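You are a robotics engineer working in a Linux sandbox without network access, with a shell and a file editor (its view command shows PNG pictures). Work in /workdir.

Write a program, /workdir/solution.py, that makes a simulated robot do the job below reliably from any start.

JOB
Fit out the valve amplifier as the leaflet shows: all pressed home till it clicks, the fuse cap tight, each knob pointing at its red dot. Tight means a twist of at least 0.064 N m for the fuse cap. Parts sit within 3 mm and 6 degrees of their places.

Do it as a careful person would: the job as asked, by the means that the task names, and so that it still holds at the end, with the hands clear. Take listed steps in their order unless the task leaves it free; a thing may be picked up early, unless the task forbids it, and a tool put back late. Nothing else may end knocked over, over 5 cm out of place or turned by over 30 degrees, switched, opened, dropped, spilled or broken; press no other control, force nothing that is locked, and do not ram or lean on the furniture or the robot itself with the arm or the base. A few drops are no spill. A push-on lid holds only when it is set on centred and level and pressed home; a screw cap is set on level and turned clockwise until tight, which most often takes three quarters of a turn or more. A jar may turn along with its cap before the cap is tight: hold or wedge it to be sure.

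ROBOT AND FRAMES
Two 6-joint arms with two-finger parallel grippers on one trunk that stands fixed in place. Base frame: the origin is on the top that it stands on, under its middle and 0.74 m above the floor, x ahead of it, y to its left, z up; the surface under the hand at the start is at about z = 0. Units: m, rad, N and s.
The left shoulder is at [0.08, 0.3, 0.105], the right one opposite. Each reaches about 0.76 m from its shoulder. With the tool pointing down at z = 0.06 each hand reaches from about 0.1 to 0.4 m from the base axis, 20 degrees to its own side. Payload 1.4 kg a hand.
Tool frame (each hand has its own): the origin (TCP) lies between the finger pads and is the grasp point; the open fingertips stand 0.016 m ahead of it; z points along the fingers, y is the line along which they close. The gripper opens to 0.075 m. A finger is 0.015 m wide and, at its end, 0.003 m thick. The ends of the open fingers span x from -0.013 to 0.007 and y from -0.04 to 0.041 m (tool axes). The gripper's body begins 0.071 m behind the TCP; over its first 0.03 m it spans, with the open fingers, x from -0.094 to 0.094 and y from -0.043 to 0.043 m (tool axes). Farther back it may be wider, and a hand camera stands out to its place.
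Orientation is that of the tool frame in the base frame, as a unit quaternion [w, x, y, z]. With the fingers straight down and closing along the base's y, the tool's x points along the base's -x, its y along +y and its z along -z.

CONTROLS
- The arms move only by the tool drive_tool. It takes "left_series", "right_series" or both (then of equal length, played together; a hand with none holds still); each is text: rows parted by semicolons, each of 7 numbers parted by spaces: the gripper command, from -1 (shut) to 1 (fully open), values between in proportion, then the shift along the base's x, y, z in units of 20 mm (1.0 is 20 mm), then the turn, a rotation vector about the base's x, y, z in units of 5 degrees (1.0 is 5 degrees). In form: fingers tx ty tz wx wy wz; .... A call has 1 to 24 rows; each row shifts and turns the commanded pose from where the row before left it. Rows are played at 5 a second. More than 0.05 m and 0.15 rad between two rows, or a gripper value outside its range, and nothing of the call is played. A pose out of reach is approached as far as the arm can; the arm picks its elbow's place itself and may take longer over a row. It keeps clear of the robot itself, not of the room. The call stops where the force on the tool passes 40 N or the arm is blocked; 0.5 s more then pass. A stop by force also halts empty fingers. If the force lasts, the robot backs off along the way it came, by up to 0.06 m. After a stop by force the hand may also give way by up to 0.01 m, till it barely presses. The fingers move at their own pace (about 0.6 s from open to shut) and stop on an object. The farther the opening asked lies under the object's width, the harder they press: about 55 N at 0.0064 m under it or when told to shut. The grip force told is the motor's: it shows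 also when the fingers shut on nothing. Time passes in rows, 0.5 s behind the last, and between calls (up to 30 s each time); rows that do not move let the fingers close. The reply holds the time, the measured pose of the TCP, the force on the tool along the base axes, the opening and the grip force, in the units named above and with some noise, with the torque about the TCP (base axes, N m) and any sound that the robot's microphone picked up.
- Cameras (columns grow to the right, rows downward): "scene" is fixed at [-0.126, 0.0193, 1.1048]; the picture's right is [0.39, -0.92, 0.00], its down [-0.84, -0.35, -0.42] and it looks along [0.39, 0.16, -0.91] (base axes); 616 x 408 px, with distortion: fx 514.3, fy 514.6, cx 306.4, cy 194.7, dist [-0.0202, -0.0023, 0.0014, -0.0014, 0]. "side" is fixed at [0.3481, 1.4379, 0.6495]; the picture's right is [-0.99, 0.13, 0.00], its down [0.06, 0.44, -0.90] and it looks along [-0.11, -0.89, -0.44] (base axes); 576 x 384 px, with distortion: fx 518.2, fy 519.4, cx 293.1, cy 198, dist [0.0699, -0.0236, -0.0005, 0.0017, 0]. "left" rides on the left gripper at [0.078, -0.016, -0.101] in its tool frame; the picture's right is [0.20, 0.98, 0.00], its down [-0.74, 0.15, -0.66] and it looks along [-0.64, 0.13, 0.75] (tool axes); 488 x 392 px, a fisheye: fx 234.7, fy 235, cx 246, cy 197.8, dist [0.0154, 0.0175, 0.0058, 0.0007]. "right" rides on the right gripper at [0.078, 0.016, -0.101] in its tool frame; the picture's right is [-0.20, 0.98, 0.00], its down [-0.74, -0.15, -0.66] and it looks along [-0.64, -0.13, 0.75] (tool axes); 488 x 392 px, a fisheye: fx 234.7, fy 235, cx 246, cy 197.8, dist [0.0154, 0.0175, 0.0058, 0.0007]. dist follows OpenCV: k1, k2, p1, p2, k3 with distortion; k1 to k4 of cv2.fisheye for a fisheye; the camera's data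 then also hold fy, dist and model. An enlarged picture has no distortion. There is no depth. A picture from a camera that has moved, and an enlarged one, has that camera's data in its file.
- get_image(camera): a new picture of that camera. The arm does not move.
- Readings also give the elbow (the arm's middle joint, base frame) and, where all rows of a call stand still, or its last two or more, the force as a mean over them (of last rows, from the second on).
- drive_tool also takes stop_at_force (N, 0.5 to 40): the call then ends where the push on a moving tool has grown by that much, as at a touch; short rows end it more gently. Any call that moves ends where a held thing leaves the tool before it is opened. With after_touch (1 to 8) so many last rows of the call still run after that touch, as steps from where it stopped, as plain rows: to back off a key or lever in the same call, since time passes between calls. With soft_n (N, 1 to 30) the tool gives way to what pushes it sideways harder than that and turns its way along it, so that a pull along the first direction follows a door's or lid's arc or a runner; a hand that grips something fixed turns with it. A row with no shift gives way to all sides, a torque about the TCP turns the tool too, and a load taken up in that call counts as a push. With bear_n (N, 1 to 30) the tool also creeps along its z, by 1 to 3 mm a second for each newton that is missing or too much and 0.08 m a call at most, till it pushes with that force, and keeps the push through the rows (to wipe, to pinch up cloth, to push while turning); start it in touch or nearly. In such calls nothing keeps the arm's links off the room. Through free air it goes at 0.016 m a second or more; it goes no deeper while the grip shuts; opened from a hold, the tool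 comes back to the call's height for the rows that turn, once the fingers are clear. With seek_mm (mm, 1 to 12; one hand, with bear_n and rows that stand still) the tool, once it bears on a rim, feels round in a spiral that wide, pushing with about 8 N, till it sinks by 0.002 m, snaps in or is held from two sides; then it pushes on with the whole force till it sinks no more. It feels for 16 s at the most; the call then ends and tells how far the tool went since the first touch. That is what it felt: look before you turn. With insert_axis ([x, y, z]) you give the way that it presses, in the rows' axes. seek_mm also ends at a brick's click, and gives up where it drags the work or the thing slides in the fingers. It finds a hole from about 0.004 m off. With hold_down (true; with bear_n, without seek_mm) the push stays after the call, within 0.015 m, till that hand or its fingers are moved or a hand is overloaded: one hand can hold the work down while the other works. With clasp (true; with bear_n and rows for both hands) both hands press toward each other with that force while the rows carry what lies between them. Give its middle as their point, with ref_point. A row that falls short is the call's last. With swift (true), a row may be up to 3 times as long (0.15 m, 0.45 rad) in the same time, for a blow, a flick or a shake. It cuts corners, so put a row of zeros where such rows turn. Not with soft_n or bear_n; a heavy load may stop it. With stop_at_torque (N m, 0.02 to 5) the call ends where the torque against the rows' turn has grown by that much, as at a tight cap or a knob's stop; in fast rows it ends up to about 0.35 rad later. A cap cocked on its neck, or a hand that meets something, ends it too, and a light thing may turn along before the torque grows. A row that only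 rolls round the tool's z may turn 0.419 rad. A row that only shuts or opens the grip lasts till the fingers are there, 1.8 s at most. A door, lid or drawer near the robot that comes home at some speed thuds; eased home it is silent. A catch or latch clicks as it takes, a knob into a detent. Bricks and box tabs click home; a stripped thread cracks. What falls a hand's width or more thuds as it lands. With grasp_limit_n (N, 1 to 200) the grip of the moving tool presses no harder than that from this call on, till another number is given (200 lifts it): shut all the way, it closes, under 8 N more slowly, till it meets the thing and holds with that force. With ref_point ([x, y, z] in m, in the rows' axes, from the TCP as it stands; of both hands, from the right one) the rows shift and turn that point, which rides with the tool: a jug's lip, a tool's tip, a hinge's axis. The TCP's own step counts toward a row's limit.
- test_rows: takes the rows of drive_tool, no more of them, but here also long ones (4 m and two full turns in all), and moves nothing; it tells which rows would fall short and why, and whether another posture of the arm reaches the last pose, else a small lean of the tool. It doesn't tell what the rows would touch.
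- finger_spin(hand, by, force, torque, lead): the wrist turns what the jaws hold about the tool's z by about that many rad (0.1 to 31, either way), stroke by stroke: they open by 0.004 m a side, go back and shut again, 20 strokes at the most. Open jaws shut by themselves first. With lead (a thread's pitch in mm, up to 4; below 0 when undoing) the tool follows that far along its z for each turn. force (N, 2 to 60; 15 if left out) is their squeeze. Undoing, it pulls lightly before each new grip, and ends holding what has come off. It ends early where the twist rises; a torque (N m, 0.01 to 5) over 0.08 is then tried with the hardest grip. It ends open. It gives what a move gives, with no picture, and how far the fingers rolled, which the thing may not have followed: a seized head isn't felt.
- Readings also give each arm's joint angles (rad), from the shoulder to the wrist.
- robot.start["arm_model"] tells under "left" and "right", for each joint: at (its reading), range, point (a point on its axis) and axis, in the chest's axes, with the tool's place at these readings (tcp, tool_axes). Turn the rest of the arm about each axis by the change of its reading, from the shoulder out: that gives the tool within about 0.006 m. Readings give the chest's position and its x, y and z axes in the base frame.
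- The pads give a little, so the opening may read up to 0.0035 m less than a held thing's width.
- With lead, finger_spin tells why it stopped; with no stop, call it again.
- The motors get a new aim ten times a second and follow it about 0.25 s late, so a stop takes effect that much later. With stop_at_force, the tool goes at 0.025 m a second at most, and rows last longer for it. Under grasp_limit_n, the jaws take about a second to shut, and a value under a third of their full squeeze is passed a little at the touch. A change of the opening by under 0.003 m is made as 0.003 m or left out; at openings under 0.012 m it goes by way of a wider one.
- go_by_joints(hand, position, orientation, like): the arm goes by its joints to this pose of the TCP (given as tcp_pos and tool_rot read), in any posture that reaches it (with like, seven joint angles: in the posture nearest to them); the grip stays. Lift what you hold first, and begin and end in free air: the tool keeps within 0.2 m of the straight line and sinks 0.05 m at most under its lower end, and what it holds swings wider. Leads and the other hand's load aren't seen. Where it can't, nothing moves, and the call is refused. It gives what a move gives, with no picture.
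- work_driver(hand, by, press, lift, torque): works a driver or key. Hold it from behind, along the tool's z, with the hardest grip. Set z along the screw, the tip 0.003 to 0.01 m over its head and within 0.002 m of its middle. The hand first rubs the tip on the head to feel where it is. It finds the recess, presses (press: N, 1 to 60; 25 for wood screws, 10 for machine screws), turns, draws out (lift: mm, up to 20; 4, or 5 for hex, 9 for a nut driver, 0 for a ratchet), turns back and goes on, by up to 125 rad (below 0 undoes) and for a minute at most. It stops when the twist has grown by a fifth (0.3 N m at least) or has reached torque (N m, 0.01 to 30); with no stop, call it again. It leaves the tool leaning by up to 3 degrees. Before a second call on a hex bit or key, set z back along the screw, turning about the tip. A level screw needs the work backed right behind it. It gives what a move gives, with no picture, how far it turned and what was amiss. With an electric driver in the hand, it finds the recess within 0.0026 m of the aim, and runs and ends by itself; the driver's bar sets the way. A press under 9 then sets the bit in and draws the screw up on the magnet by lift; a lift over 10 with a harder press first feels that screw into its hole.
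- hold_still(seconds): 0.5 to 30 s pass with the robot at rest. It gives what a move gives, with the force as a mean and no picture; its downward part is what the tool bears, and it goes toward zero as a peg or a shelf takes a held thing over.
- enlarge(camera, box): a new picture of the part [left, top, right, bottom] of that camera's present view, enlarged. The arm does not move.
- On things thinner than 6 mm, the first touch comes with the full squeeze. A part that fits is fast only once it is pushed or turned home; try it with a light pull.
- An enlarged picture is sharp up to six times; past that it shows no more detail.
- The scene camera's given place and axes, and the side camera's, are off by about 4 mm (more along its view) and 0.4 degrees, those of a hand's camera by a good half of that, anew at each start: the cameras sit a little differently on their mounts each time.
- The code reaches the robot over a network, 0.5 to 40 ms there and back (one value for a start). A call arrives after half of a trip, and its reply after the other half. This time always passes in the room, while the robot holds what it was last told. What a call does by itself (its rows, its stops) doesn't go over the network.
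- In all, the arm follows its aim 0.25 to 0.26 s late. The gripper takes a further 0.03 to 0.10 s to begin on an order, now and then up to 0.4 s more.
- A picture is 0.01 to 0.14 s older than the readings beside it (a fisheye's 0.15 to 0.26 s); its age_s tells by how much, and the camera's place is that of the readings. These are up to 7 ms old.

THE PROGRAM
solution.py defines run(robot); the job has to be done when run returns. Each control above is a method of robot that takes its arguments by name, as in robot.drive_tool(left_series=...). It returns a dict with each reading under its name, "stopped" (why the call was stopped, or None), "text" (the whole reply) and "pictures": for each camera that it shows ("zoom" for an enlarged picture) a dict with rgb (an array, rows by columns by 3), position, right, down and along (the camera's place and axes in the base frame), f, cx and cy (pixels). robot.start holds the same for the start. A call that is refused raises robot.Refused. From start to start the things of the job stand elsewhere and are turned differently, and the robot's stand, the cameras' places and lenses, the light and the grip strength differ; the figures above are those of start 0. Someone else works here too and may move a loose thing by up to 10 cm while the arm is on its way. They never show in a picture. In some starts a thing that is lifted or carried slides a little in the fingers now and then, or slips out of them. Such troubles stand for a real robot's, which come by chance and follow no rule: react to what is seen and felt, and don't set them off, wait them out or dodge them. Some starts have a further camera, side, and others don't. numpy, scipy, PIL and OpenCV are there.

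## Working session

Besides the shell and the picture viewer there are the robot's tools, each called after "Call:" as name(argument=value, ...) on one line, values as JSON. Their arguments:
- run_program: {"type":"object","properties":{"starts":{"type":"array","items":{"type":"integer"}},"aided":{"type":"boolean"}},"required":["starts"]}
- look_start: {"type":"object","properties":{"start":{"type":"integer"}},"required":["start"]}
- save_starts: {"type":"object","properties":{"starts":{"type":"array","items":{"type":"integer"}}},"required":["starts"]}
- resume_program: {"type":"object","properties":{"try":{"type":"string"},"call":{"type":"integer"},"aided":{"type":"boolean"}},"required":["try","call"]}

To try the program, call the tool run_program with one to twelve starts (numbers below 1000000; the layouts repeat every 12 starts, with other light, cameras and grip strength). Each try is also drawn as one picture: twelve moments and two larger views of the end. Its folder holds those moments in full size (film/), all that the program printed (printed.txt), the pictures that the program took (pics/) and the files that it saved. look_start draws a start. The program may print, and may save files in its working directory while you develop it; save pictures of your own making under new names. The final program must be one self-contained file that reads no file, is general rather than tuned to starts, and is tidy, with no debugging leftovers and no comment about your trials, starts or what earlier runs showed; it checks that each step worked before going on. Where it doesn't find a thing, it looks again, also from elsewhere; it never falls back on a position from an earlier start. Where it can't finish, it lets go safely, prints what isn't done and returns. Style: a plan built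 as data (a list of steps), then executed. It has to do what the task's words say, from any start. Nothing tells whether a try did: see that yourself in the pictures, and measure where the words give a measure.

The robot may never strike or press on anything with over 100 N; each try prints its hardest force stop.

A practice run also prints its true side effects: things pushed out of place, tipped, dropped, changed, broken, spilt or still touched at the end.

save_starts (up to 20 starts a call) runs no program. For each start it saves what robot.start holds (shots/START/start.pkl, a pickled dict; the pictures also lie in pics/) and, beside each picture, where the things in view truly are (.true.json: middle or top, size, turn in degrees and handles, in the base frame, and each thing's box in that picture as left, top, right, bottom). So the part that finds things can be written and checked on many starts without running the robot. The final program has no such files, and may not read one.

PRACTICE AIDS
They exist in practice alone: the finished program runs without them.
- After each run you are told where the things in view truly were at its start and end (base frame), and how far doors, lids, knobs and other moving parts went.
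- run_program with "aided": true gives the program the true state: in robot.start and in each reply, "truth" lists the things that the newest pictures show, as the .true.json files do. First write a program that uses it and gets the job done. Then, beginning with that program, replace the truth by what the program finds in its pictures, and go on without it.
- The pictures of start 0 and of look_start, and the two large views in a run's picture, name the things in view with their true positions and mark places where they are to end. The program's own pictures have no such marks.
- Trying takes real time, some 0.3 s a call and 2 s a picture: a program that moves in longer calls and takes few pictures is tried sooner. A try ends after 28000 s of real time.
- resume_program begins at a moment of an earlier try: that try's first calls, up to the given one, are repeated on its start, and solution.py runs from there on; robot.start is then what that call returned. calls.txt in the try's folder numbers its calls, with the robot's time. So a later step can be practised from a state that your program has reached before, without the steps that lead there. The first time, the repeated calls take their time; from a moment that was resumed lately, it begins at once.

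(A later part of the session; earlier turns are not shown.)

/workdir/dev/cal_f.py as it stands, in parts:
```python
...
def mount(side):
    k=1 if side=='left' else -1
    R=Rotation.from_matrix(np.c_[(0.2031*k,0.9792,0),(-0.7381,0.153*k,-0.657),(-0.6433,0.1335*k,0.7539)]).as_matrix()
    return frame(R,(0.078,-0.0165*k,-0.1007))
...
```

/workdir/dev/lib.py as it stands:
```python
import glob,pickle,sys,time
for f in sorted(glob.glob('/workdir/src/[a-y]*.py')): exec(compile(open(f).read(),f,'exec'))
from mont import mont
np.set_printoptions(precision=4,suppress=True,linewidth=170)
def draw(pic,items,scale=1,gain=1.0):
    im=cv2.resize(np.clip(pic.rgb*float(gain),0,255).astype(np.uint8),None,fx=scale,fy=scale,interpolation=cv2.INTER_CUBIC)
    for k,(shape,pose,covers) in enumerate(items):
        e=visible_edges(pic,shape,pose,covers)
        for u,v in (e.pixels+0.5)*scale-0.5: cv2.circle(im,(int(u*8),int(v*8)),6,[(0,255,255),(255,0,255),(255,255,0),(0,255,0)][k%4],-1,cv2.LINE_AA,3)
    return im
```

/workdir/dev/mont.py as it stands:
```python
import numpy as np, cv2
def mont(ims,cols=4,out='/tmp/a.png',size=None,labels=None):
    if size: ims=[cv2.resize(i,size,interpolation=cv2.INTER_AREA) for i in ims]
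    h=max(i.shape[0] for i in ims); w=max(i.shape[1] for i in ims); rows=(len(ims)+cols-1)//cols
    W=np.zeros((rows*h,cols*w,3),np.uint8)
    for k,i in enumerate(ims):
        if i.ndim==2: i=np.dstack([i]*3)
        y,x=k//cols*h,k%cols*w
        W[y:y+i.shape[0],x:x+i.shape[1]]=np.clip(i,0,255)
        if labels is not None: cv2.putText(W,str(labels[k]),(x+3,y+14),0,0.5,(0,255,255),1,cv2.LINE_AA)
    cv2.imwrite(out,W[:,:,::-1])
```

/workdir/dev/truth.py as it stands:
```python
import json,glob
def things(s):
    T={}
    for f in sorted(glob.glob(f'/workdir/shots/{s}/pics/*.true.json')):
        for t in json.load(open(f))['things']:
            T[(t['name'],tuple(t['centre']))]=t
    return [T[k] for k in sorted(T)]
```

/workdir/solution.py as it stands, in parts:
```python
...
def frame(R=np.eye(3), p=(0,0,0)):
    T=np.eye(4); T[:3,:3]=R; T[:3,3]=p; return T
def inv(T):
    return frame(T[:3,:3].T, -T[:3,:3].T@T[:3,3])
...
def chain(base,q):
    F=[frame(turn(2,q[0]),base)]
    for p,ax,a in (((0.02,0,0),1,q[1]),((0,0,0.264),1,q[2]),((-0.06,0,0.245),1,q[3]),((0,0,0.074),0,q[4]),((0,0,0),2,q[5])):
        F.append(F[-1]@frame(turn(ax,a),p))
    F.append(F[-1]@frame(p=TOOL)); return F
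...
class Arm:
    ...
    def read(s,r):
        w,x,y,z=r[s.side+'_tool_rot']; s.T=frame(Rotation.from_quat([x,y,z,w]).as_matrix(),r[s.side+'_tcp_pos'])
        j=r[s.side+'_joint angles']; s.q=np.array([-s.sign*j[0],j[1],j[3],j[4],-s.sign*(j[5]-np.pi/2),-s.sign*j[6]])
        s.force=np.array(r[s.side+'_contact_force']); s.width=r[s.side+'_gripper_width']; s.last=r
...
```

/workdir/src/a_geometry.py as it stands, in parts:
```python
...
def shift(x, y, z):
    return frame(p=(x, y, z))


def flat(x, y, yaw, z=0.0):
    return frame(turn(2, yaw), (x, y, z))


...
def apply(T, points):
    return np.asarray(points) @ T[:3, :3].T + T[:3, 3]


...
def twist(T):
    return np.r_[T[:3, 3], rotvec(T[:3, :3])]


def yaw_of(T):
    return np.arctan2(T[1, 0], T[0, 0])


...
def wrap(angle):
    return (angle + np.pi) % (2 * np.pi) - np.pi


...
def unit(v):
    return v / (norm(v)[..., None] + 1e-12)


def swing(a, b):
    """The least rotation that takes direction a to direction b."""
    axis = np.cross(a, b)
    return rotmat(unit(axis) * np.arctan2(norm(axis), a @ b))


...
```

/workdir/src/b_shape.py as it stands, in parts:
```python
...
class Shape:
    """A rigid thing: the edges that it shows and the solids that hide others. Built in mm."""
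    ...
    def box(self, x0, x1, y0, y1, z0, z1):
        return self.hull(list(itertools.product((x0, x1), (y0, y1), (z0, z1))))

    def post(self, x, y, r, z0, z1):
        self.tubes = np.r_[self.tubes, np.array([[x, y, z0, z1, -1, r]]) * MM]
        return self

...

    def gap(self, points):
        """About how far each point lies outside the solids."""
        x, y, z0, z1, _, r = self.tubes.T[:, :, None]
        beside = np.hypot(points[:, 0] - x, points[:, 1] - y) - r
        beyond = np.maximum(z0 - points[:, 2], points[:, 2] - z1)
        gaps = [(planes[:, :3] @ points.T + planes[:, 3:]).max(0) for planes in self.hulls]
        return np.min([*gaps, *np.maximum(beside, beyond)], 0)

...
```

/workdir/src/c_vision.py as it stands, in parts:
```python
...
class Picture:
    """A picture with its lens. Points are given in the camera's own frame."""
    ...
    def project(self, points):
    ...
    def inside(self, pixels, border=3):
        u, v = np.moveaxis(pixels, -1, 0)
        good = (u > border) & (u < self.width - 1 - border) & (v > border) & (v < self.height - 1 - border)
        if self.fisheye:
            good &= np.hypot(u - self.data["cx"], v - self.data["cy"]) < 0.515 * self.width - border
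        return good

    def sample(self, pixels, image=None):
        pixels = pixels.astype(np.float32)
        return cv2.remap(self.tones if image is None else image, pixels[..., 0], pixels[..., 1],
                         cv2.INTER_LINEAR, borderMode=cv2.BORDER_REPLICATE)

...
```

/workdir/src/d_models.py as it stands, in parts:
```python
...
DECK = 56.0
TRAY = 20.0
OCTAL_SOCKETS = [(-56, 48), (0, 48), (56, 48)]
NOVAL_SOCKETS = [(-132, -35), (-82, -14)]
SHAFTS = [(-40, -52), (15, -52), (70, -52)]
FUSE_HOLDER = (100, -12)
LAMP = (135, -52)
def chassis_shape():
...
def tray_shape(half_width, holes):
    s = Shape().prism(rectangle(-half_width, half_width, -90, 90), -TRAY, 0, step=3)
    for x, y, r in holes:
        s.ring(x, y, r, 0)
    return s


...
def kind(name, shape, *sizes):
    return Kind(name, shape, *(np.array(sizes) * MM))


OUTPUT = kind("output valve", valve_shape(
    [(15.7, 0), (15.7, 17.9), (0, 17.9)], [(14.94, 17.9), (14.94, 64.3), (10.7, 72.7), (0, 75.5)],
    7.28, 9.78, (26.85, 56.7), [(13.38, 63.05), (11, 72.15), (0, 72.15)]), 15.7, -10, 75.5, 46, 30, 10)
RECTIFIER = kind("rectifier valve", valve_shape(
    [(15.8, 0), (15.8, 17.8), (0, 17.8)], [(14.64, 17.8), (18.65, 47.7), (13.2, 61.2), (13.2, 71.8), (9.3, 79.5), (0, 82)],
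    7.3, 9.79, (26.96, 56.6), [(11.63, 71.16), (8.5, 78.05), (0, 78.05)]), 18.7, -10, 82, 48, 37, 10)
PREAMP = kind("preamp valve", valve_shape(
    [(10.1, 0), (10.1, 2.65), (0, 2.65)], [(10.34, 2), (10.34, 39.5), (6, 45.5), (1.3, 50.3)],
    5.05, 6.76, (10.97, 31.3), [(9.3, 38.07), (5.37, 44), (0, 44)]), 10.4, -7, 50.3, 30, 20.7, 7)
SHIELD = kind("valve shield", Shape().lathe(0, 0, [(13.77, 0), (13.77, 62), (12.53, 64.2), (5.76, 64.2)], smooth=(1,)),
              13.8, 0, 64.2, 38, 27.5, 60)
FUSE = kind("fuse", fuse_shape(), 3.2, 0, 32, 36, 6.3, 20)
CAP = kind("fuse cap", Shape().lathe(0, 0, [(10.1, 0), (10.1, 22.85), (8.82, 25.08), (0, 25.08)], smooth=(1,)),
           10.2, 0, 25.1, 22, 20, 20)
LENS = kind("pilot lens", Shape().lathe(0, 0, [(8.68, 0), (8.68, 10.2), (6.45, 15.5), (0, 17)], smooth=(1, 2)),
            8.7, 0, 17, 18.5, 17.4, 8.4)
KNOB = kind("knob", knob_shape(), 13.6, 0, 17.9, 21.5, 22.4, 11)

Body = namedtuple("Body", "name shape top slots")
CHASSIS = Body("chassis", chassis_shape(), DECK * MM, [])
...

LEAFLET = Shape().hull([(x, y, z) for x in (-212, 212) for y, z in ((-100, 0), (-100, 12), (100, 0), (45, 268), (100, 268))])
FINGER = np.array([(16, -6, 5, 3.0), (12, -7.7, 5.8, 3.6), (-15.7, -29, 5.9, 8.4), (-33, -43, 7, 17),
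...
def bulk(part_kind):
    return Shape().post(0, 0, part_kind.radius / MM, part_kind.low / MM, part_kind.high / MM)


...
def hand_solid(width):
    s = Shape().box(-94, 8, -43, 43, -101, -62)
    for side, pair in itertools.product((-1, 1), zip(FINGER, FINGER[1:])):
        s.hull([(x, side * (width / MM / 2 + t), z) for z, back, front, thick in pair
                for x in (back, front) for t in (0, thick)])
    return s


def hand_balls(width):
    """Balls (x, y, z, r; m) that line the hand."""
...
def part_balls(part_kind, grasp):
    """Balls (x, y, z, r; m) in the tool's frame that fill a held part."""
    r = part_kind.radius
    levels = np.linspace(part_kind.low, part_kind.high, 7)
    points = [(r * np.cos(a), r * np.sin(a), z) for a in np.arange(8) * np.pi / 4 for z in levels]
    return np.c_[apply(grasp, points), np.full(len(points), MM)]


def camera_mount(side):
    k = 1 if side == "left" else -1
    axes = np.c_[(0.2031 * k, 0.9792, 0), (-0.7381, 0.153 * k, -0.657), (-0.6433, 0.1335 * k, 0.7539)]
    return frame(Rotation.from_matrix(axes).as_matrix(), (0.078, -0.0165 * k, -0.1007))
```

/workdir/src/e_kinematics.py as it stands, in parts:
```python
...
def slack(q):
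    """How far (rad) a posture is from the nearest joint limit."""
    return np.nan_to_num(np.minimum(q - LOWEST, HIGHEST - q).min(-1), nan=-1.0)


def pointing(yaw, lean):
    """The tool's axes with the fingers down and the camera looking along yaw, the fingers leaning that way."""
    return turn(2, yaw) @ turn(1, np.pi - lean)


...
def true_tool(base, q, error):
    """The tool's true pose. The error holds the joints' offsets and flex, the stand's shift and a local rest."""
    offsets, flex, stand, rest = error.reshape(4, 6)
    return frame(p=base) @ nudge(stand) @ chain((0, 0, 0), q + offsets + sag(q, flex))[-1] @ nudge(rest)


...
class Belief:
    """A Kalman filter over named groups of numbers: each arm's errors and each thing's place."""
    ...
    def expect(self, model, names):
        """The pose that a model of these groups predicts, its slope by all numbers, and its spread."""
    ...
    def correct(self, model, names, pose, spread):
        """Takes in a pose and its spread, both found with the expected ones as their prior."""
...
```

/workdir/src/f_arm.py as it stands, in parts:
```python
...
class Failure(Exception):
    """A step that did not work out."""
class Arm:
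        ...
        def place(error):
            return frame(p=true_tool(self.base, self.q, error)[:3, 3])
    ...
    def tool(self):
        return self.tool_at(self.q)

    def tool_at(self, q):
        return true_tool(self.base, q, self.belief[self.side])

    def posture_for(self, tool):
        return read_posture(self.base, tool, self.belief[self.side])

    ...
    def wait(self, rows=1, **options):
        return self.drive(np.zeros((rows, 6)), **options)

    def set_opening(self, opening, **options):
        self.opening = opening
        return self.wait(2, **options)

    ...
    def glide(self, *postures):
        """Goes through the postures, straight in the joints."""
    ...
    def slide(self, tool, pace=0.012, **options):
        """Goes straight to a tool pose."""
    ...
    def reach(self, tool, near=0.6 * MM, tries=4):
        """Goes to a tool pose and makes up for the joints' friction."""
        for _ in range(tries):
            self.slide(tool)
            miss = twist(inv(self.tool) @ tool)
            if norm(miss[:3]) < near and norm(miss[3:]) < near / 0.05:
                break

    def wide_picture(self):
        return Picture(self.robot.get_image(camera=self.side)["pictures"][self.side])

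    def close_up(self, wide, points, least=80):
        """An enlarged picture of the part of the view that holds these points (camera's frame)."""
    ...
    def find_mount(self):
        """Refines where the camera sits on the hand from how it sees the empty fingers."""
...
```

```bash
cd /workdir && python - <<'E'
s=open('src/b_shape.py').read()
s=s.replace('''    def gap(self, points):
        """About how far each point lies outside the solids."""''','''    def gaps(self, points):
        """About how far each point lies outside each of the solids."""''')
s=s.replace("return np.min([*gaps, *np.maximum(beside, beyond)], 0)","return np.array([*gaps, *np.maximum(beside, beyond)])")
open('src/b_shape.py','w').write(s)
s=open('src/d_models.py').read()
a=s.index('Body = namedtuple'); b=s.index('LEAFLET =')
s=s[:a]+'''Body = namedtuple("Body", "name shape rest")
CHASSIS = Body("chassis", chassis_shape(), shift(0, 0, DECK * MM))
BLOCK = Body("valve block", tray_shape(65, [(-35, -60, 11.14), (-35, 60, 11.14), (35, 0, 11.14)]), shift(0, 0, TRAY * MM))
BOARD = Body("parts board", tray_shape(85, [(0, 0, 4.25)]), shift(0, 0, TRAY * MM))
STOCK = ([(OUTPUT, BLOCK, -35, y, 0) for y in (-60, 60)] + [(RECTIFIER, BLOCK, 35, 0, 0)]
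         + [(PREAMP, BLOCK, 35, y, 0) for y in (-65, 65)] + [(SHIELD, BOARD, x, 62, 0) for x in (-58, 58)]
         + [(FUSE, BOARD, 0, 0, -12), (CAP, BOARD, 58, 0, 0), (LENS, BOARD, -58, 0, 0)]
         + [(KNOB, BOARD, x, -62, 0) for x in (-58, 0, 58)])

'''+s[b:]
s=s.replace("15.7, -10, 75.5, 46, 30, 10)","15.7, -10, 75.5, 42, 30, 10)").replace("10.4, -7, 50.3, 30, 20.7, 7)","10.4, -7, 50.3, 27, 20.7, 7)").replace("13.8, 0, 64.2, 38, 27.5, 60)","13.8, 0, 64.2, 32, 27.5, 60)")
open('src/d_models.py','w').write(s)
E
cat > src/g_bench.py <<'E'
# ---------------------------------------------------------------- what stands on the table

class Part:
    """A part of the kit, with its pose on the body that it rests on or in the hand that holds it."""

    def __init__(self, part_kind, parent, pose):
        self.kind, self.parent, self.pose, self.spread = part_kind, parent, pose, None


class Bench:
    def __init__(self, belief):
        self.belief, self.bodies, self.parts = belief, [], []
        robot_feet = Shape().post(0, 0, 45, 0, 900).box(-2000, 2000, -2000, 2000, -100, 0)
        self.fixtures = [(robot_feet.post(60, 300, 55, 0, 150).post(60, -300, 55, 0, 150), frame())]

    def add(self, body, place, sizes):
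        self.bodies.append(body)
        self.belief.set(body.name, place, sizes)

    def pose(self, body):
        return flat(*self.belief[body.name]) @ body.rest

    def pose_of(self, part):
        return (part.parent.tool if isinstance(part.parent, Arm) else self.pose(part.parent)) @ part.pose

    def parts_on(self, parent, but=()):
        return [part for part in self.parts if part.parent is parent and part not in but]

    def solids(self, but=()):
        """Everything that a hand must keep off, as (shape, pose)."""
        found = list(self.fixtures)
        for body in self.bodies:
            shape = Shape().add(body.shape, frame())
            for part in self.parts_on(body, but):
                shape.add(bulk(part.kind), part.pose)
            if len(shape.tubes) or shape.hulls:
                found.append((shape, self.pose(body)))
        return found

    def covers(self, arm, but=()):
        """What may hide things from a hand's camera, as (shape, pose in the camera's frame, margin)."""
        back = inv(arm.tool @ arm.mount)
        found = [(hand_solid(arm.width), inv(arm.mount), MM)]
        found += [(bulk(part.kind), inv(arm.mount) @ part.pose, MM) for part in self.parts_on(arm, but)]
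        for body in self.bodies:
            if body not in but:
                found.append((body.shape, back @ self.pose(body), 2 * MM))
                found += [(bulk(part.kind), back @ self.pose_of(part), MM) for part in self.parts_on(body, but)]
        return found

    def sight(self, arm, body, pictures, doubt=()):
        """Finds a body with the parts on it in a hand's pictures, and learns from it where both are."""
        def model(error, place):
            return inv(true_tool(arm.base, arm.q, error) @ arm.mount) @ flat(*place) @ body.rest

        names, shape = [arm.side, body.name], Shape().add(body.shape, frame())
        for part in self.parts_on(body, doubt):
            shape.add(part.kind.shape, part.pose)
        prior, _, spread = self.belief.expect(model, names)
        fit = fit_shape(pictures, shape, prior, spread, self.covers(arm, [body]))
        if fit.share > 0.3:
            self.belief.correct(model, names, fit.pose, fit.spread)
        return fit.share > 0.3


def clearances(arm, postures, balls, solids):
    """For each posture and each solid, the least distance from the hand and forearm to it."""
    frames = chain(arm.base, postures)
    tools = arm.tool_at(postures)
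    points = np.einsum("nij,pj->npi", tools[:, :3, :3], balls[:, :3]) + tools[:, None, :3, 3]
    elbow, wrist, knuckle = (F[:, :3, 3] for F in frames[2:5])
    links = np.stack([knuckle, wrist, (2 * wrist + elbow) / 3, (wrist + 2 * elbow) / 3], 1)
    points, radii = np.concatenate([points, links], 1), np.r_[balls[:, 3], [0.055] * 4]
    return np.concatenate([(shape.gaps(apply(inv(pose), points.reshape(-1, 3))).reshape(-1, *points.shape[:2])
                            - radii).min(2) for shape, pose in solids]).T


def crowding(gaps, wanted):
    return (np.maximum(1 - gaps / wanted, 0) ** 2).sum(-1)


HIGH_POSTURES = [(-0.2, 1.35, 1.45), (-0.7, 1.7, 1.45), (-0.5, 1.0, 1.45)]


def route(arm, goal, balls, solids):
    """Postures that lead to goal: as short a way as keeps well off everything."""
    def raised(q, high, share):
        return np.r_[q[0], q[1:4] + share * (np.array(high) - q[1:4]), q[4:]]

    ways = [[goal]]
    for high, share in itertools.product(HIGH_POSTURES, (0.35, 0.7, 1.0)):
        ways.append([raised(arm.q, high, share), raised(goal, high, share), goal])
    best, least = None, np.inf
    for way in ways:
        legs = list(zip([arm.q, *way], way))
        length = sum(abs(b - a).max() for a, b in legs)
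        if length < least:
            path = np.concatenate([np.linspace(a, b, int(abs(b - a).max() / 0.05) + 2) for a, b in legs])
            gaps = clearances(arm, path, balls, solids)
            cost = length + 3 * crowding(gaps, 0.03).sum()
            if cost < least and gaps.min() > min(3 * MM, gaps[[0, -1]].min() - MM):
                best, least = way, cost
    if best is None:
        raise Failure("no free way")
    return best


def outlook(arm, tools, points):
    """How well the camera sees these points beside the fingers, from 0 to about 1, for each tool pose."""
    local = np.einsum("nji,npj->npi", tools[:, :3, :3], points - tools[:, None, :3, 3])
    rays = unit(local - arm.mount[:3, 3])
    across, down, _ = np.moveaxis(rays @ arm.mount[:3, :3], -1, 0)
    tips = arm.mount[:3, 3] + rays * (0.11 / np.maximum(rays[..., 2:], 0.05))
    free = (tips[..., 0] > 0.008) | ((abs(tips[..., 1]) > 0.04) & (tips[..., 0] > -0.05))
    return np.sqrt((free & (abs(across) < 0.75) & (abs(down) < 0.66)).mean(1))


def rate(arm, tools, lifts, opening, solids, landmarks):
    """A cost for working at each tool pose and at these shifts from it; infinite where it can't be done."""
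    postures = np.stack([arm.posture_for(frame(p=lift) @ tools) for lift in lifts], 1)
    room = slack(postures).min(1)
    cost, good = np.full(len(tools), np.inf), np.flatnonzero(room > 0.03)
    if len(good):
        gaps = clearances(arm, postures[good].reshape(-1, 6), hand_balls(opening), solids)
        gaps = gaps.reshape(len(good), len(lifts), -1).min(1)
        cost[good] = (4 * crowding(gaps, 0.016) + 3 * np.maximum(1 - room[good] / 0.2, 0) ** 2
                      + 0.1 * postures[good, 0, 5] ** 2 + 0.3 * np.maximum(postures[good, 0, 1] - 0.5, 0)
                      + 1.5 * (1 - outlook(arm, tools[good], landmarks)) + np.where(gaps.min(1) < MM, np.inf, 0))
    return cost


E
cat > src/h_job.py <<'E'
# ---------------------------------------------------------------- the work

Step = namedtuple("Step", "label kind seat")
Way = namedtuple("Way", "cost arm part grasp setting")
YAWS = np.arange(24) * 15 * DEG
LEANS = np.array([-20, -10, 0, 10, 20, 30]) * DEG
PLAY = 0.014


def seat(place, z):
    return shift(place[0] * MM, place[1] * MM, z * MM)


PLAN = [
    Step("first output valve", OUTPUT, seat(OCTAL_SOCKETS[0], 11.05)),
    Step("second output valve", OUTPUT, seat(OCTAL_SOCKETS[1], 11.05)),
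    Step("rectifier valve", RECTIFIER, seat(OCTAL_SOCKETS[2], 11.05)),
    Step("preamp valve V1", PREAMP, seat(NOVAL_SOCKETS[0], 11.34)),
    Step("preamp valve V2", PREAMP, seat(NOVAL_SOCKETS[1], 11.34)),
    Step("shield over V1", SHIELD, seat(NOVAL_SOCKETS[0], 1.7)),
    Step("shield over V2", SHIELD, seat(NOVAL_SOCKETS[1], 1.7)),
    Step("fuse", FUSE, seat(FUSE_HOLDER, 0)),
    Step("fuse cap", CAP, seat(FUSE_HOLDER, 3)),
    Step("pilot lens", LENS, seat(LAMP, 2.65)),
    Step("volume knob", KNOB, seat(SHAFTS[0], 2.64)),
    Step("bass knob", KNOB, seat(SHAFTS[1], 2.64)),
    Step("treble knob", KNOB, seat(SHAFTS[2], 2.64)),
]


def above(pose, height):
    return shift(0, 0, height) @ pose


class Job:
    def __init__(self, robot):
        self.robot, self.belief = robot, Belief()
        self.arms = [Arm(robot, side, self.belief) for side in ("left", "right")]
        self.bench = Bench(self.belief)

    def balls(self, arm):
        held = [part_balls(part.kind, part.pose) for part in self.bench.parts_on(arm)]
        return np.concatenate([hand_balls(max(arm.opening, arm.width)), *held])

    def travel(self, arm, goal):
        if arm.glide(*route(arm, goal, self.balls(arm), self.bench.solids()))["stopped"]:
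            raise Failure("the arm was stopped on its way")

    def park(self, arm):
        self.travel(arm, np.array([1.3 * arm.sign, -0.7, 1.7, 1.45, 0, 0]))

    def landmarks(self, body):
        points = body.shape.creases[:, 0]
        return apply(self.bench.pose(body), points[::max(len(points) // 150, 1)])

    def clear_top(self, part_kind):
        """How far the hand must rise from its hold for the fingertips to stand well above the part."""
        return part_kind.high - part_kind.hold + 0.016 + 0.012

    def choose(self, step):
        """The best arm, part, grasp and setting-down for a step."""
        bench, part_kind, ways = self.bench, step.kind, []
        goal = bench.pose(CHASSIS) @ step.seat
        holds = frame(pointing(YAWS[:, None], LEANS), (0, 0, part_kind.hold))
        opening, top = part_kind.width + PLAY, self.clear_top(part_kind)
        for arm in self.arms:
            lifts = np.outer([0, part_kind.entry, max(part_kind.entry + 0.015, top)], UP)
            setting = rate(arm, goal @ holds.reshape(-1, 4, 4), lifts, opening, bench.solids(),
                           self.landmarks(CHASSIS)).reshape(holds.shape[:2])
            for part in bench.parts:
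                if part.kind is part_kind and part.parent in (BLOCK, BOARD) and np.isfinite(setting).any():
                    taking = rate(arm, bench.pose_of(part) @ holds.reshape(-1, 4, 4), np.outer([0, top / 2, top], UP),
                                  opening, bench.solids([part]), self.landmarks(part.parent)).reshape(holds.shape[:2])
                    cost = taking[:, None] + setting[None] + 3 * LEANS ** 2
                    if part_kind is KNOB:
                        cost[~np.eye(len(YAWS), dtype=bool)] = np.inf
                    i, j, k = np.unravel_index(np.argmin(cost), cost.shape)
                    ways.append(Way(cost[i, j, k], arm, part, holds[i, k], holds[j, k]))
        ways = [way for way in ways if np.isfinite(way.cost)]
        if not ways:
            raise Failure("no way to reach it")
        return min(ways, key=lambda way: way.cost)

    def pictures(self, arm, *spots):
        """A wide picture, and a close one of the spots: (part kind, pose in the base frame)."""
        arm.wait()
        wide, back = arm.wide_picture(), inv(arm.tool @ arm.mount)
        points = np.concatenate([part_balls(part_kind, back @ pose)[:, :3] for part_kind, pose in spots])
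        return [wide, arm.close_up(wide, points)]

    def look(self, arm, body, *spots):
        pictures = self.pictures(arm, *spots)
        if not self.bench.sight(arm, body, pictures):
            raise Failure(f"the {body.name} is not where it was")
        return pictures

    def take(self, way):
        arm, part, bench = way.arm, way.part, self.bench
        top = self.clear_top(part.kind)
        arm.opening = part.kind.width + PLAY
        self.travel(arm, arm.posture_for(above(bench.pose_of(part) @ way.grasp, top + 0.005)))
        for height in (top, top - 0.008, 0):
            self.look(arm, part.parent, (part.kind, bench.pose_of(part)))
            arm.reach(above(bench.pose_of(part) @ way.grasp, height))
        self.look(arm, part.parent, (part.kind, bench.pose_of(part)))
        arm.reach(bench.pose_of(part) @ way.grasp)
        arm.set_opening(0, grasp_limit_n=GRIP)
        arm.wait(2)
        if abs(arm.width - part.kind.width) > 0.005:
            raise Failure("the fingers missed it")
        part.parent, part.pose = arm, inv(arm.tool) @ bench.pose_of(part)
        part.pose[1, 3] = 0
        part.spread = np.diag(np.r_[1.0 * MM, 1.0 * MM, 0.5 * MM, 2 * DEG, 2 * DEG, 1 * DEG] ** 2)
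        arm.slide(above(arm.tool, 0.015), pace=0.005)
        arm.slide(above(arm.tool, top - 0.015))

    def see_held(self, arm, part, pictures):
        fit = fit_shape(pictures[::-1], part.kind.shape, inv(arm.mount) @ part.pose, part.spread,
                        self.bench.covers(arm, [part, *self.bench.bodies]))
        part.pose = arm.mount @ fit.pose
        return fit

    def aim(self, arm, part, goal, setting):
        """The tool pose that puts the held part at goal, turned about its axis as the setting has it."""
        if part.kind is KNOB:
            return goal @ inv(part.pose)
        axis, foot = part.pose[:3, 2], part.pose[:3, 3]
        R = (goal @ setting)[:3, :3]
        R = swing(R @ axis, goal[:3, 2]) @ R
        return frame(R, goal[:3, 3] - R @ foot)

    def bring(self, step, way):
        arm, part, bench = way.arm, way.part, self.bench

        def target(height):
            return self.aim(arm, part, above(bench.pose(CHASSIS) @ step.seat, part.kind.entry + height), way.setting)

        self.travel(arm, arm.posture_for(target(0.015)))
        for height in (0.012, 0.005, 0.003):
            pictures = self.look(arm, CHASSIS, (part.kind, bench.pose_of(part)))
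            self.see_held(arm, part, pictures)
            arm.reach(target(height))


GRIP = 30
E
cat > dev/hooks.py <<'E'

# ======== dev hooks
import pickle, time, os
np.set_printoptions(precision=2,suppress=True,linewidth=200)
LOG=[]; VERB=True
class Spy:
    def __init__(s,robot): s._r=robot; s.start=robot.start; s.Refused=robot.Refused; s.n=0; s.truth=list(robot.start.get('truth',[])); s.last_truth=[]
    def __getattr__(s,name):
        f=getattr(s._r,name)
        def call(**k):
            r=f(**k); s.n+=1
            if 'truth' in r: s.last_truth=r['truth']
            ex=[l for l in r['text'].split('\n') if not l.startswith(('left_','right_','chest','time','left joints','right joints','Picture','picture'))]
            if (ex and name not in('get_image','enlarge')) or r['stopped']: print(f'   !{s.n}',name,r['stopped'],ex)
            return r
        return call
def tw(T): d=twist(T); return f'{(d[:3]/MM).round(1)} {(d[3:]/DEG).round(1)}'
_fit=fit_shape
def fit_shape(pictures,shape,prior,spread,covers=(),**k):
    t=time.time(); f=_fit(pictures,shape,prior,spread,covers,**k)
    who=__import__('sys')._getframe(1).f_code.co_name
    LOG.append(dict(who=who,pics=[p.data for p in pictures],prior=prior,spread=spread,fit=tuple(f),n=SPY.n,shape=shape.__dict__,covers=[(c.__dict__,p,m) for c,p,m in covers],truth=SPY.last_truth))
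    if VERB: print(f'     fit#{len(LOG)-1} {who} call {SPY.n} share {f.share:.2f} n {f.count} step {tw(inv(prior)@f.pose)} {time.time()-t:.1f}s')
    return f
def save_log():
    for l in LOG:
        for p in l['pics']:
            if 'rgb' in p and 'jpg' not in p: p['jpg']=cv2.imencode('.jpg',p['rgb'],[cv2.IMWRITE_JPEG_QUALITY,97,cv2.IMWRITE_JPEG_SAMPLING_FACTOR,cv2.IMWRITE_JPEG_SAMPLING_FACTOR_444])[1]
    pickle.dump([{**l,'pics':[{k:v for k,v in p.items() if k!='rgb'} for p in l['pics']]} for l in LOG],open('log.pkl','wb'))
def true_survey(job,T):
    def find(n): return [t for t in T if n in t['name']]
    def fr(t): return flat(*t['centre'][:2],t['yaw']*DEG)
    rng=np.random.default_rng(0); b=job.bench
    for body,F in ((CHASSIS,fr(find('chassis')[0])),(BOARD,fr(find('fuse cap')[0])@shift(-0.058,0,0)),(BLOCK,fr(find('rectif')[0])@shift(-0.035,0,0))):
        b.add(body,np.r_[F[:2,3],yaw_of(F)],(6*MM,6*MM,1*DEG))
    b.fixtures.append((LEAFLET,fr(find('leaflet')[0])))
    lying=[t for t in find('output') if t['centre'][2]<0.03]
    for k,(kd,body,*p) in enumerate(STOCK):
        if not (k==0 and lying): b.parts.append(Part(kd,body,shift(*np.array(p)*MM)))
    return lying
def show(job,arm,tag,name=None):
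    r=arm.wait(3); s=arm.side
    print(f'  {tag}: call {SPY.n} tool {(arm.tool[:3,3]/MM).round(1)} F {r.get(s+"_mean force",r[s+"_contact_force"])} Tq {r[s+"_ft_torque"]} w {arm.width} ff {r[s+"_finger_force"]}')
def truth_in_chassis(name):
    T=SPY.last_truth; C=SPY.C
    for t in T:
        if name in t['name']:
            p=apply(inv(C),t['centre'])/MM
            if abs(p[0])<190 and abs(p[1])<110: print('     truth',t['name'],p.round(1),'tilt',t.get('tilt'),'yaw',round(wrap(t['yaw']*DEG-yaw_of(C))/DEG),t.get('foot_top_z'))
def begin(robot):
    global SPY
    SPY=Spy(robot); job=Job(SPY)
    for a in job.arms:
        a.glide(np.r_[a.q[0],0,1.45,1.45,0,0]); a.glide(np.array([a.sign*1.3,-0.7,1.7,1.45,0,0]))
    r=SPY.get_image(camera='scene'); T=r['truth']+SPY.truth
    t=[t for t in T if 'chassis' in t['name']][0]; SPY.C=flat(*t['centre'][:2],t['yaw']*DEG)
    job.lying=true_survey(job,T)
    for a in job.arms:
        for w in (0.075,0.045):
            a.set_opening(w); a.wait(1); a.find_mount()
        print(a.side,'mount',((a.mount-camera_mount(a.side))[:3,3]/MM).round(1))
    return job
E
cat > dev/x1.py <<'E'
def run(robot):
    try:
        job=begin(robot)
        for step in PLAN[1:]:
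            if step.kind in (FUSE,CAP): continue
            try: way=job.choose(step)
            except Failure as e: print(step.label,e); continue
            arm,part=way.arm,way.part
            print('==',step.label,arm.side,round(way.cost,2),'lean',np.degrees(np.arccos(-way.grasp[2,2])).round(),'call',SPY.n)
            for a in job.arms:
                if a is not arm and abs(a.q[0]-1.3*a.sign)>0.1: job.park(a)
            job.take(way); show(job,arm,'lifted'); print('   in hand',tw(way.grasp@part.pose))
            job.bring(step,way); print('   in hand',tw(way.grasp@part.pose))
            def state(tag):
                show(job,arm,tag)
                pics=job.look(arm,CHASSIS,(part.kind,job.bench.pose_of(part))); job.see_held(arm,part,pics)
                P=inv(job.bench.pose(CHASSIS)@step.seat)@job.bench.pose_of(part); print('    part vs seat',(P[:3,3]/MM).round(1),'tilt',(P[:2,2]/DEG).round(1),'yaw',round(yaw_of(P)/DEG)); truth_in_chassis(part.kind.name.split()[0]); return P
            P=state('hover')
            if part.kind is SHIELD: arm.slide(above(arm.tool,-0.05),pace=0.004,stop_at_force=12); state('slid')
            for f in (8,18,30):
                arm.wait(8,bear_n=f,insert_axis=[0,0,-1]); P=state(f'bear {f}')
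            arm.set_opening(part.kind.width+PLAY); arm.wait(1)
            part.parent,part.pose=CHASSIS,step.seat
            arm.slide(above(arm.tool,job.clear_top(part.kind)))
            job.look(arm,CHASSIS,(part.kind,job.bench.pose_of(part))); truth_in_chassis(part.kind.name.split()[0])
    finally: save_log()
E
cat > mk.sh <<'E'
#!/bin/sh
cd /workdir; cat src/[a-y]*.py dev/hooks.py "$@" > solution.py; python -m py_compile solution.py
E
chmod +x mk.sh; ./mk.sh dev/x1.py
cat > /tmp/t.py <<'E'
import sys; sys.path.insert(0,'/workdir/dev')
from lib import *
from truth import things
exec(open('/workdir/dev/hooks.py').read())
class R: pass
for st in (2,8,0,9):
    r=R(); r.start=pickle.load(open(f'/workdir/shots/{st}/start.pkl','rb'))
    job=Job(r); T=things(st)+things(st+12)
    try: true_survey(job,T)
    except IndexError: print('no truth'); continue
    print(np.sqrt(np.diag(job.belief.spread))[:24].round(4))
    for step in PLAN:
        t=time.time()
        try: w=job.choose(step)
        except Failure as e: print(step.label,e); continue
        qa=w.arm.posture_for(job.bench.pose_of(w.part)@w.grasp); qb=w.arm.posture_for(job.bench.pose(CHASSIS)@step.seat@w.setting)
        print(st,step.label,w.arm.side,round(w.cost,2),np.degrees(np.arccos(-w.grasp[2,2])).round(),qa,qb,round(time.time()-t,1))
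        w.part.parent,w.part.pose=CHASSIS,step.seat
E
python /tmp/t.py
```

```text
no truth
no truth
[0.01 0.01 0.02 0.03 0.03 0.03 0.   0.01 0.01 0.01 0.01 0.   0.01 0.01 0.01 0.01 0.01 0.01 0.   0.   0.   0.01 0.01 0.01]
0 first output valve left 1.4 20.0 [ 0.85  0.27  1.76  0.76 -0.08 -0.18] [ 0.21 -0.05  1.91  1.12  0.31  1.11] 0.2
second output valve no way to reach it
0 rectifier valve left 1.37 20.0 [ 0.84 -0.07  2.11  0.79 -0.17 -0.45] [-0.19  0.    1.84  1.1   0.29  0.97] 0.1
0 preamp valve V1 left 1.77 10.0 [ 0.71  0.26  1.82  0.88 -0.02 -0.07] [ 0.53 -0.22  2.12  1.07  0.02  0.14] 0.3
0 preamp valve V2 left 2.71 30.0 [ 1.01 -0.37  2.46  0.54 -0.16 -0.26] [ 0.49 -0.27  2.17  1.15  0.51  1.39] 0.2
0 shield over V1 left 2.5 20.0 [-0.82  0.23  1.85  0.71 -0.01 -0.05] [ 0.48 -0.32  2.21  1.04 -0.29 -0.92] 0.1
0 shield over V2 left 3.72 20.0 [-0.66  0.74  1.2   1.14  0.35 -1.74] [-0.17 -0.39  2.37  1.08 -0.34  1.82] 0.1
0 fuse left 4.55 0.0 [-1.07  0.71  1.16  1.26  0.01  0.75] [-0.63 -0.09  2.04  1.2   0.01  1.86] 0.2
0 fuse cap left 5.9 10.0 [-1.15  0.76  1.12  1.22 -0.16  1.71] [-0.75 -0.11  2.14  1.08 -0.16  1.75] 0.2
0 pilot lens left 6.76 0.0 [-1.07  0.48  1.56  1.09  0.01  0.74] [-0.71  0.11  1.89  1.14  0.01  0.21] 0.3
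0 volume knob left 3.82 0.0 [-1.2   0.52  1.48  1.13  0.01  0.35] [-0.16 -0.43  2.33  1.24  0.    1.82] 0.3
0 bass knob left 4.05 0.0 [-1.18  0.77  1.07  1.29  0.01  0.37] [-0.45 -0.33  2.27  1.2   0.01  1.53] 0.2
0 treble knob left 4.24 10.0 [-1.11  0.88  0.87  1.24 -0.09 -0.6 ] [-0.49 -0.21  2.17  1.03  0.08  0.43] 0.3
[0.01 0.01 0.02 0.03 0.03 0.03 0.   0.01 0.01 0.01 0.01 0.   0.01 0.01 0.01 0.01 0.01 0.01 0.   0.   0.   0.01 0.01 0.01]
9 first output valve right 1.55 20.0 [ 1.    0.57  1.32  0.89 -0.03 -0.04] [ 0.46  0.04  1.83  1.12 -0.32 -1.1 ] 0.2
second output valve no way to reach it
9 rectifier valve right 1.8 20.0 [ 1.03  0.22  1.79  0.79 -0.11 -0.26] [ 0.08  0.04  1.81  1.18 -0.33 -1.23] 0.1
9 preamp valve V1 right 1.74 10.0 [ 1.23  0.28  1.78  0.92 -0.11 -0.59] [ 0.86 -0.06  1.98  1.05  0.04  0.32] 0.4
9 preamp valve V2 left 2.65 30.0 [-0.79  0.18  1.96  0.52  0.26  0.45] [-1.2   0.55  1.26  0.84 -0.2  -0.38] 0.2
9 shield over V1 right 2.17 10.0 [-0.67  0.37  1.66  0.96  0.09  0.46] [ 0.92 -0.06  2.    1.06 -0.12 -0.66] 0.2
9 shield over V2 right 4.9 20.0 [-0.69  0.5   1.59  1.02  0.36 -1.65] [ 0.27 -0.26  2.29  1.02 -0.34  1.84] 0.1
9 fuse right 4.55 0.0 [-0.88  0.41  1.64  1.08  0.01 -0.01] [-0.26 -0.14  2.08  1.2   0.    1.82] 0.2
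9 fuse cap right 6.02 20.0 [-1.28  0.53  1.56  1.17 -0.3   1.15] [-0.47 -0.27  2.33  0.98 -0.33  1.88] 0.2
9 pilot lens right 6.72 0.0 [-0.74  0.32  1.79  1.03  0.01  0.14] [-0.37  0.    2.01  1.13  0.01  0.4 ] 0.2
9 volume knob right 4.17 0.0 [-1.11  0.17  1.97  1.    0.01  0.81] [ 0.32 -0.3   2.25  1.19 -0.    1.61] 0.4
9 bass knob right 4.02 0.0 [-1.27  0.26  1.86  1.02  0.02  1.17] [ 0.04 -0.37  2.3   1.22 -0.    1.86] 0.3
9 treble knob right 4.12 10.0 [-0.82 -0.05  2.19  0.84  0.06  0.3 ] [-0.05 -0.26  2.21  1.04  0.08  0.45] 0.2
```

Call:
run_program(starts=[2], aided=true)

```text
start 2: the program crashed; ended at 10 s after 5 calls; force stops 0; side effects: none; picture: runs/010_start2/film.png
truly, at the start (base frame, m): valve amplifier chassis middle [0.302, 0.084, 0.057], turned -99.0 degrees; ceramic fuse middle [0.241, -0.215, 0.024], turned -96.0 degrees; output valve middle [0.185, 0.385, 0.052], turned -90.0 degrees; output valve middle [0.305, 0.385, 0.052], turned -90.0 degrees; rectifier valve middle [0.245, 0.315, 0.056], turned -90.0 degrees; preamp valve middle [0.18, 0.315, 0.042], turned -90.0 degrees; valve shield middle [0.308, -0.164, 0.052], turned -96.0 degrees; preamp valve middle [0.31, 0.315, 0.042], turned -90.0 degrees; valve shield middle [0.297, -0.279, 0.052], turned -96.0 degrees; pointer knob middle [0.185, -0.151, 0.029], turned -96.0 degrees; pointer knob middle [0.179, -0.209, 0.029], turned -96.0 degrees; pointer knob middle [0.173, -0.267, 0.029], turned -96.0 degrees; fuse cap middle [0.235, -0.273, 0.033], turned -96.0 degrees; pilot lens middle [0.247, -0.158, 0.029], turned -96.0 degrees; valve block middle [0.245, 0.35, 0.01], turned -90.0 degrees; red band t-shirt middle [0.377, -0.473, 0.037], its own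 corners (two of the hem, then the upper outer ends) [[0.436, -0.447, 0.001], [0.386, -0.494, 0.001], [0.272, -0.461, 0.006], [0.351, -0.432, 0.001]], the middle of its top edge [0.365, -0.459, 0.076], 16% lying open
truly, at the end (base frame, m): valve amplifier chassis middle [0.302, 0.084, 0.057], turned -99.0 degrees; ceramic fuse middle [0.241, -0.215, 0.024], turned -96.0 degrees; output valve middle [0.185, 0.385, 0.052], turned -90.0 degrees; output valve middle [0.305, 0.385, 0.052], turned -90.0 degrees; rectifier valve middle [0.245, 0.315, 0.056], turned -90.0 degrees; preamp valve middle [0.18, 0.315, 0.042], turned -90.0 degrees; valve shield middle [0.308, -0.164, 0.052], turned -96.0 degrees; preamp valve middle [0.31, 0.315, 0.042], turned -90.0 degrees; valve shield middle [0.297, -0.279, 0.052], turned -96.0 degrees; pointer knob middle [0.185, -0.151, 0.029], turned -96.0 degrees; pointer knob middle [0.179, -0.209, 0.029], turned -96.0 degrees; pointer knob middle [0.173, -0.267, 0.029], turned -96.0 degrees; fuse cap middle [0.235, -0.273, 0.033], turned -96.0 degrees; pilot lens middle [0.247, -0.158, 0.029], turned -96.0 degrees; valve block middle [0.245, 0.35, 0.01], turned -90.0 degrees; amplifier parts board middle [0.241, -0.215, 0.01], turned -96.0 degrees
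Traceback (most recent call last):
  File "solution.py", line 1141, in run
    job=begin(robot)
  File "solution.py", line 1133, in begin
    job.lying=true_survey(job,T)
              ~~~~~~~~~~~^^^^^^^
  File "solution.py", line 1112, in true_survey
    b.fixtures.append((LEAFLET,fr(find('leaflet')[0])))
                                  ~~~~~~~~~~~~~~~^^^
IndexError: list index out of range
```

```bash
cd /workdir && cat > /tmp/t.py <<'E'
import sys; sys.path.insert(0,'/workdir/dev')
from truth import things
import glob,re
for k in range(12):
    T=things(k)+things(k+12)
    for s in (1000,50001,777777):
        if s%12==k: T+=things(s)
    print(k,sorted({(t['name'][:14],tuple(t['centre'][:2]),t.get('yaw')) for t in T if any(n in t['name'] for n in ('leaflet','shirt','short','chassis'))}))
E
python /tmp/t.py
```

```text
0 [('amplifier leaf', (0.556, 0.133), -84.0), ('red band t-shi', (0.377, -0.272), None), ('valve amplifie', (0.293, 0.282), -83.0)]
1 [('red band t-shi', (0.377, -0.473), None), ('valve amplifie', (0.251, 0.059), 0.0)]
2 [('red band t-shi', (0.377, -0.473), None), ('valve amplifie', (0.302, 0.084), -99.0)]
3 [('valve amplifie', (0.269, 0.071), 82.0)]
4 [('amplifier leaf', (0.527, 0.141), -92.0), ('red band t-shi', (0.327, -0.273), None), ('valve amplifie', (0.277, 0.288), -83.0)]
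5 [('amplifier leaf', (0.534, 0.087), -92.0), ('red band t-shi', (0.377, -0.272), None), ('valve amplifie', (0.252, 0.278), -90.0)]
6 [('amplifier leaf', (0.533, 0.176), -103.0), ('red band t-shi', (0.377, -0.272), None), ('valve amplifie', (0.245, 0.277), -80.0)]
7 [('valve amplifie', (0.24, 0.085), 79.0)]
8 [('valve amplifie', (0.247, 0.021), -166.0)]
9 [('amplifier leaf', (0.566, -0.413), -95.0), ('blue shorts', (0.414, 0.347), None), ('valve amplifie', (0.291, -0.221), -74.0)]
10 [('amplifier leaf', (0.548, 0.144), -84.0), ('red band t-shi', (0.377, -0.223), None), ('valve amplifie', (0.286, 0.32), 85.0)]
11 [('red band t-shi', (0.377, -0.473), None), ('valve amplifie', (0.248, 0.069), 3.0)]
```

```bash
cd /workdir && cat > /tmp/v.py <<'E'
import sys; sys.path.insert(0,'/workdir/dev')
from lib import *
ims=[]
for s in (1,2,3,7,8,11):
    p=pickle.load(open(f'/workdir/shots/{s}/start.pkl','rb'))['pictures']['scene']; P=Picture(p)
    g=np.stack(np.meshgrid(np.arange(0.9,-0.1,-0.003),np.arange(0.85,-0.85,-0.003),[0.],indexing='ij'),-1)[:,:,0]
    px=P.project(apply(inv(P.pose),g)); im=P.sample(px,P.rgb)*P.inside(px)[...,None]; ims.append(im.astype(np.uint8))
mont(ims,3,labels=(1,2,3,7,8,11))
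E
python /tmp/v.py
```

```text
(no output)
```

View /tmp/a.png

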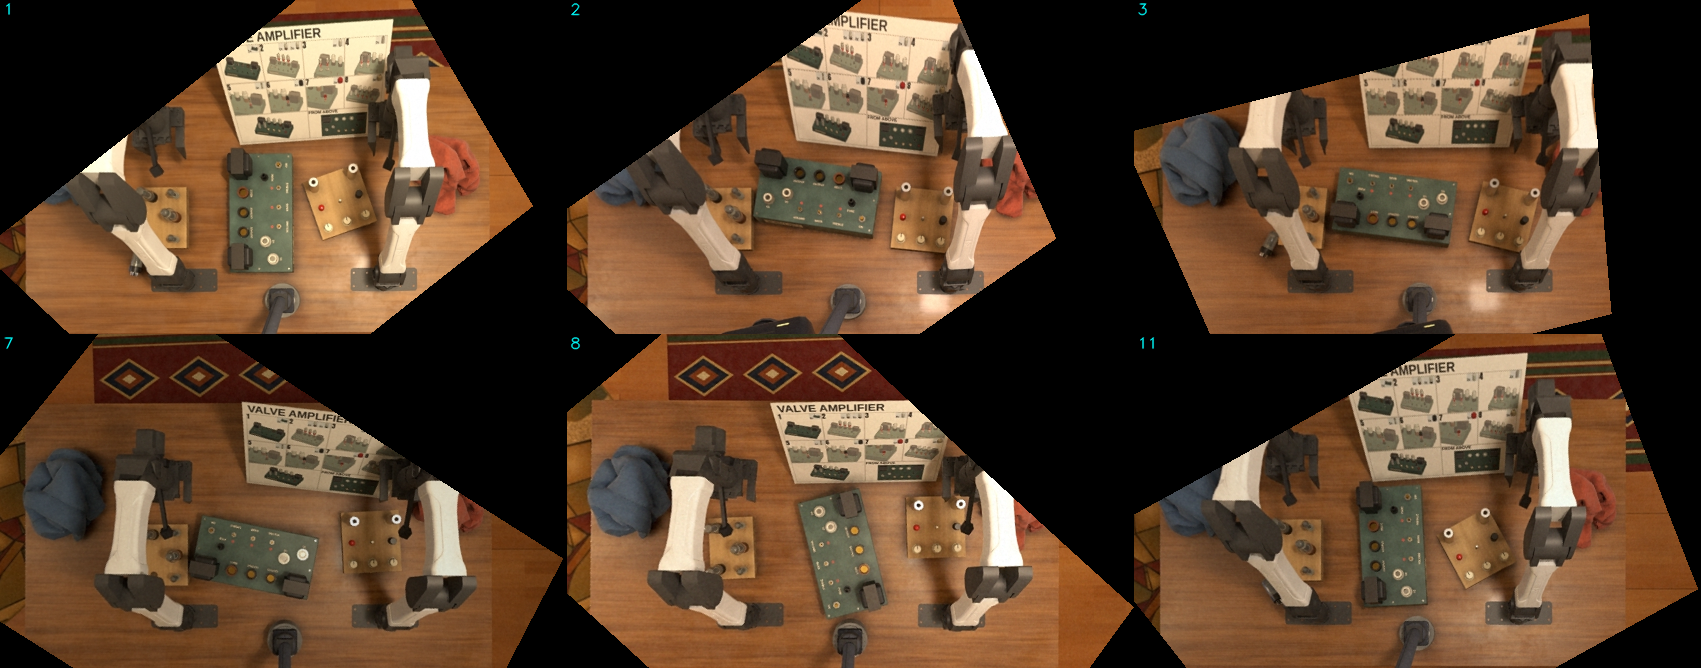

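```bash
cd /workdir && sed -i "s/b.fixtures.append((LEAFLET,fr(find('leaflet')\[0\])))/b.fixtures.append((LEAFLET,fr(find('leaflet')[0]) if find('leaflet') else flat(0.55,-0.07,-90*DEG)))/" dev/hooks.py && ./mk.sh dev/x1.py
```

```text
(no output)
```

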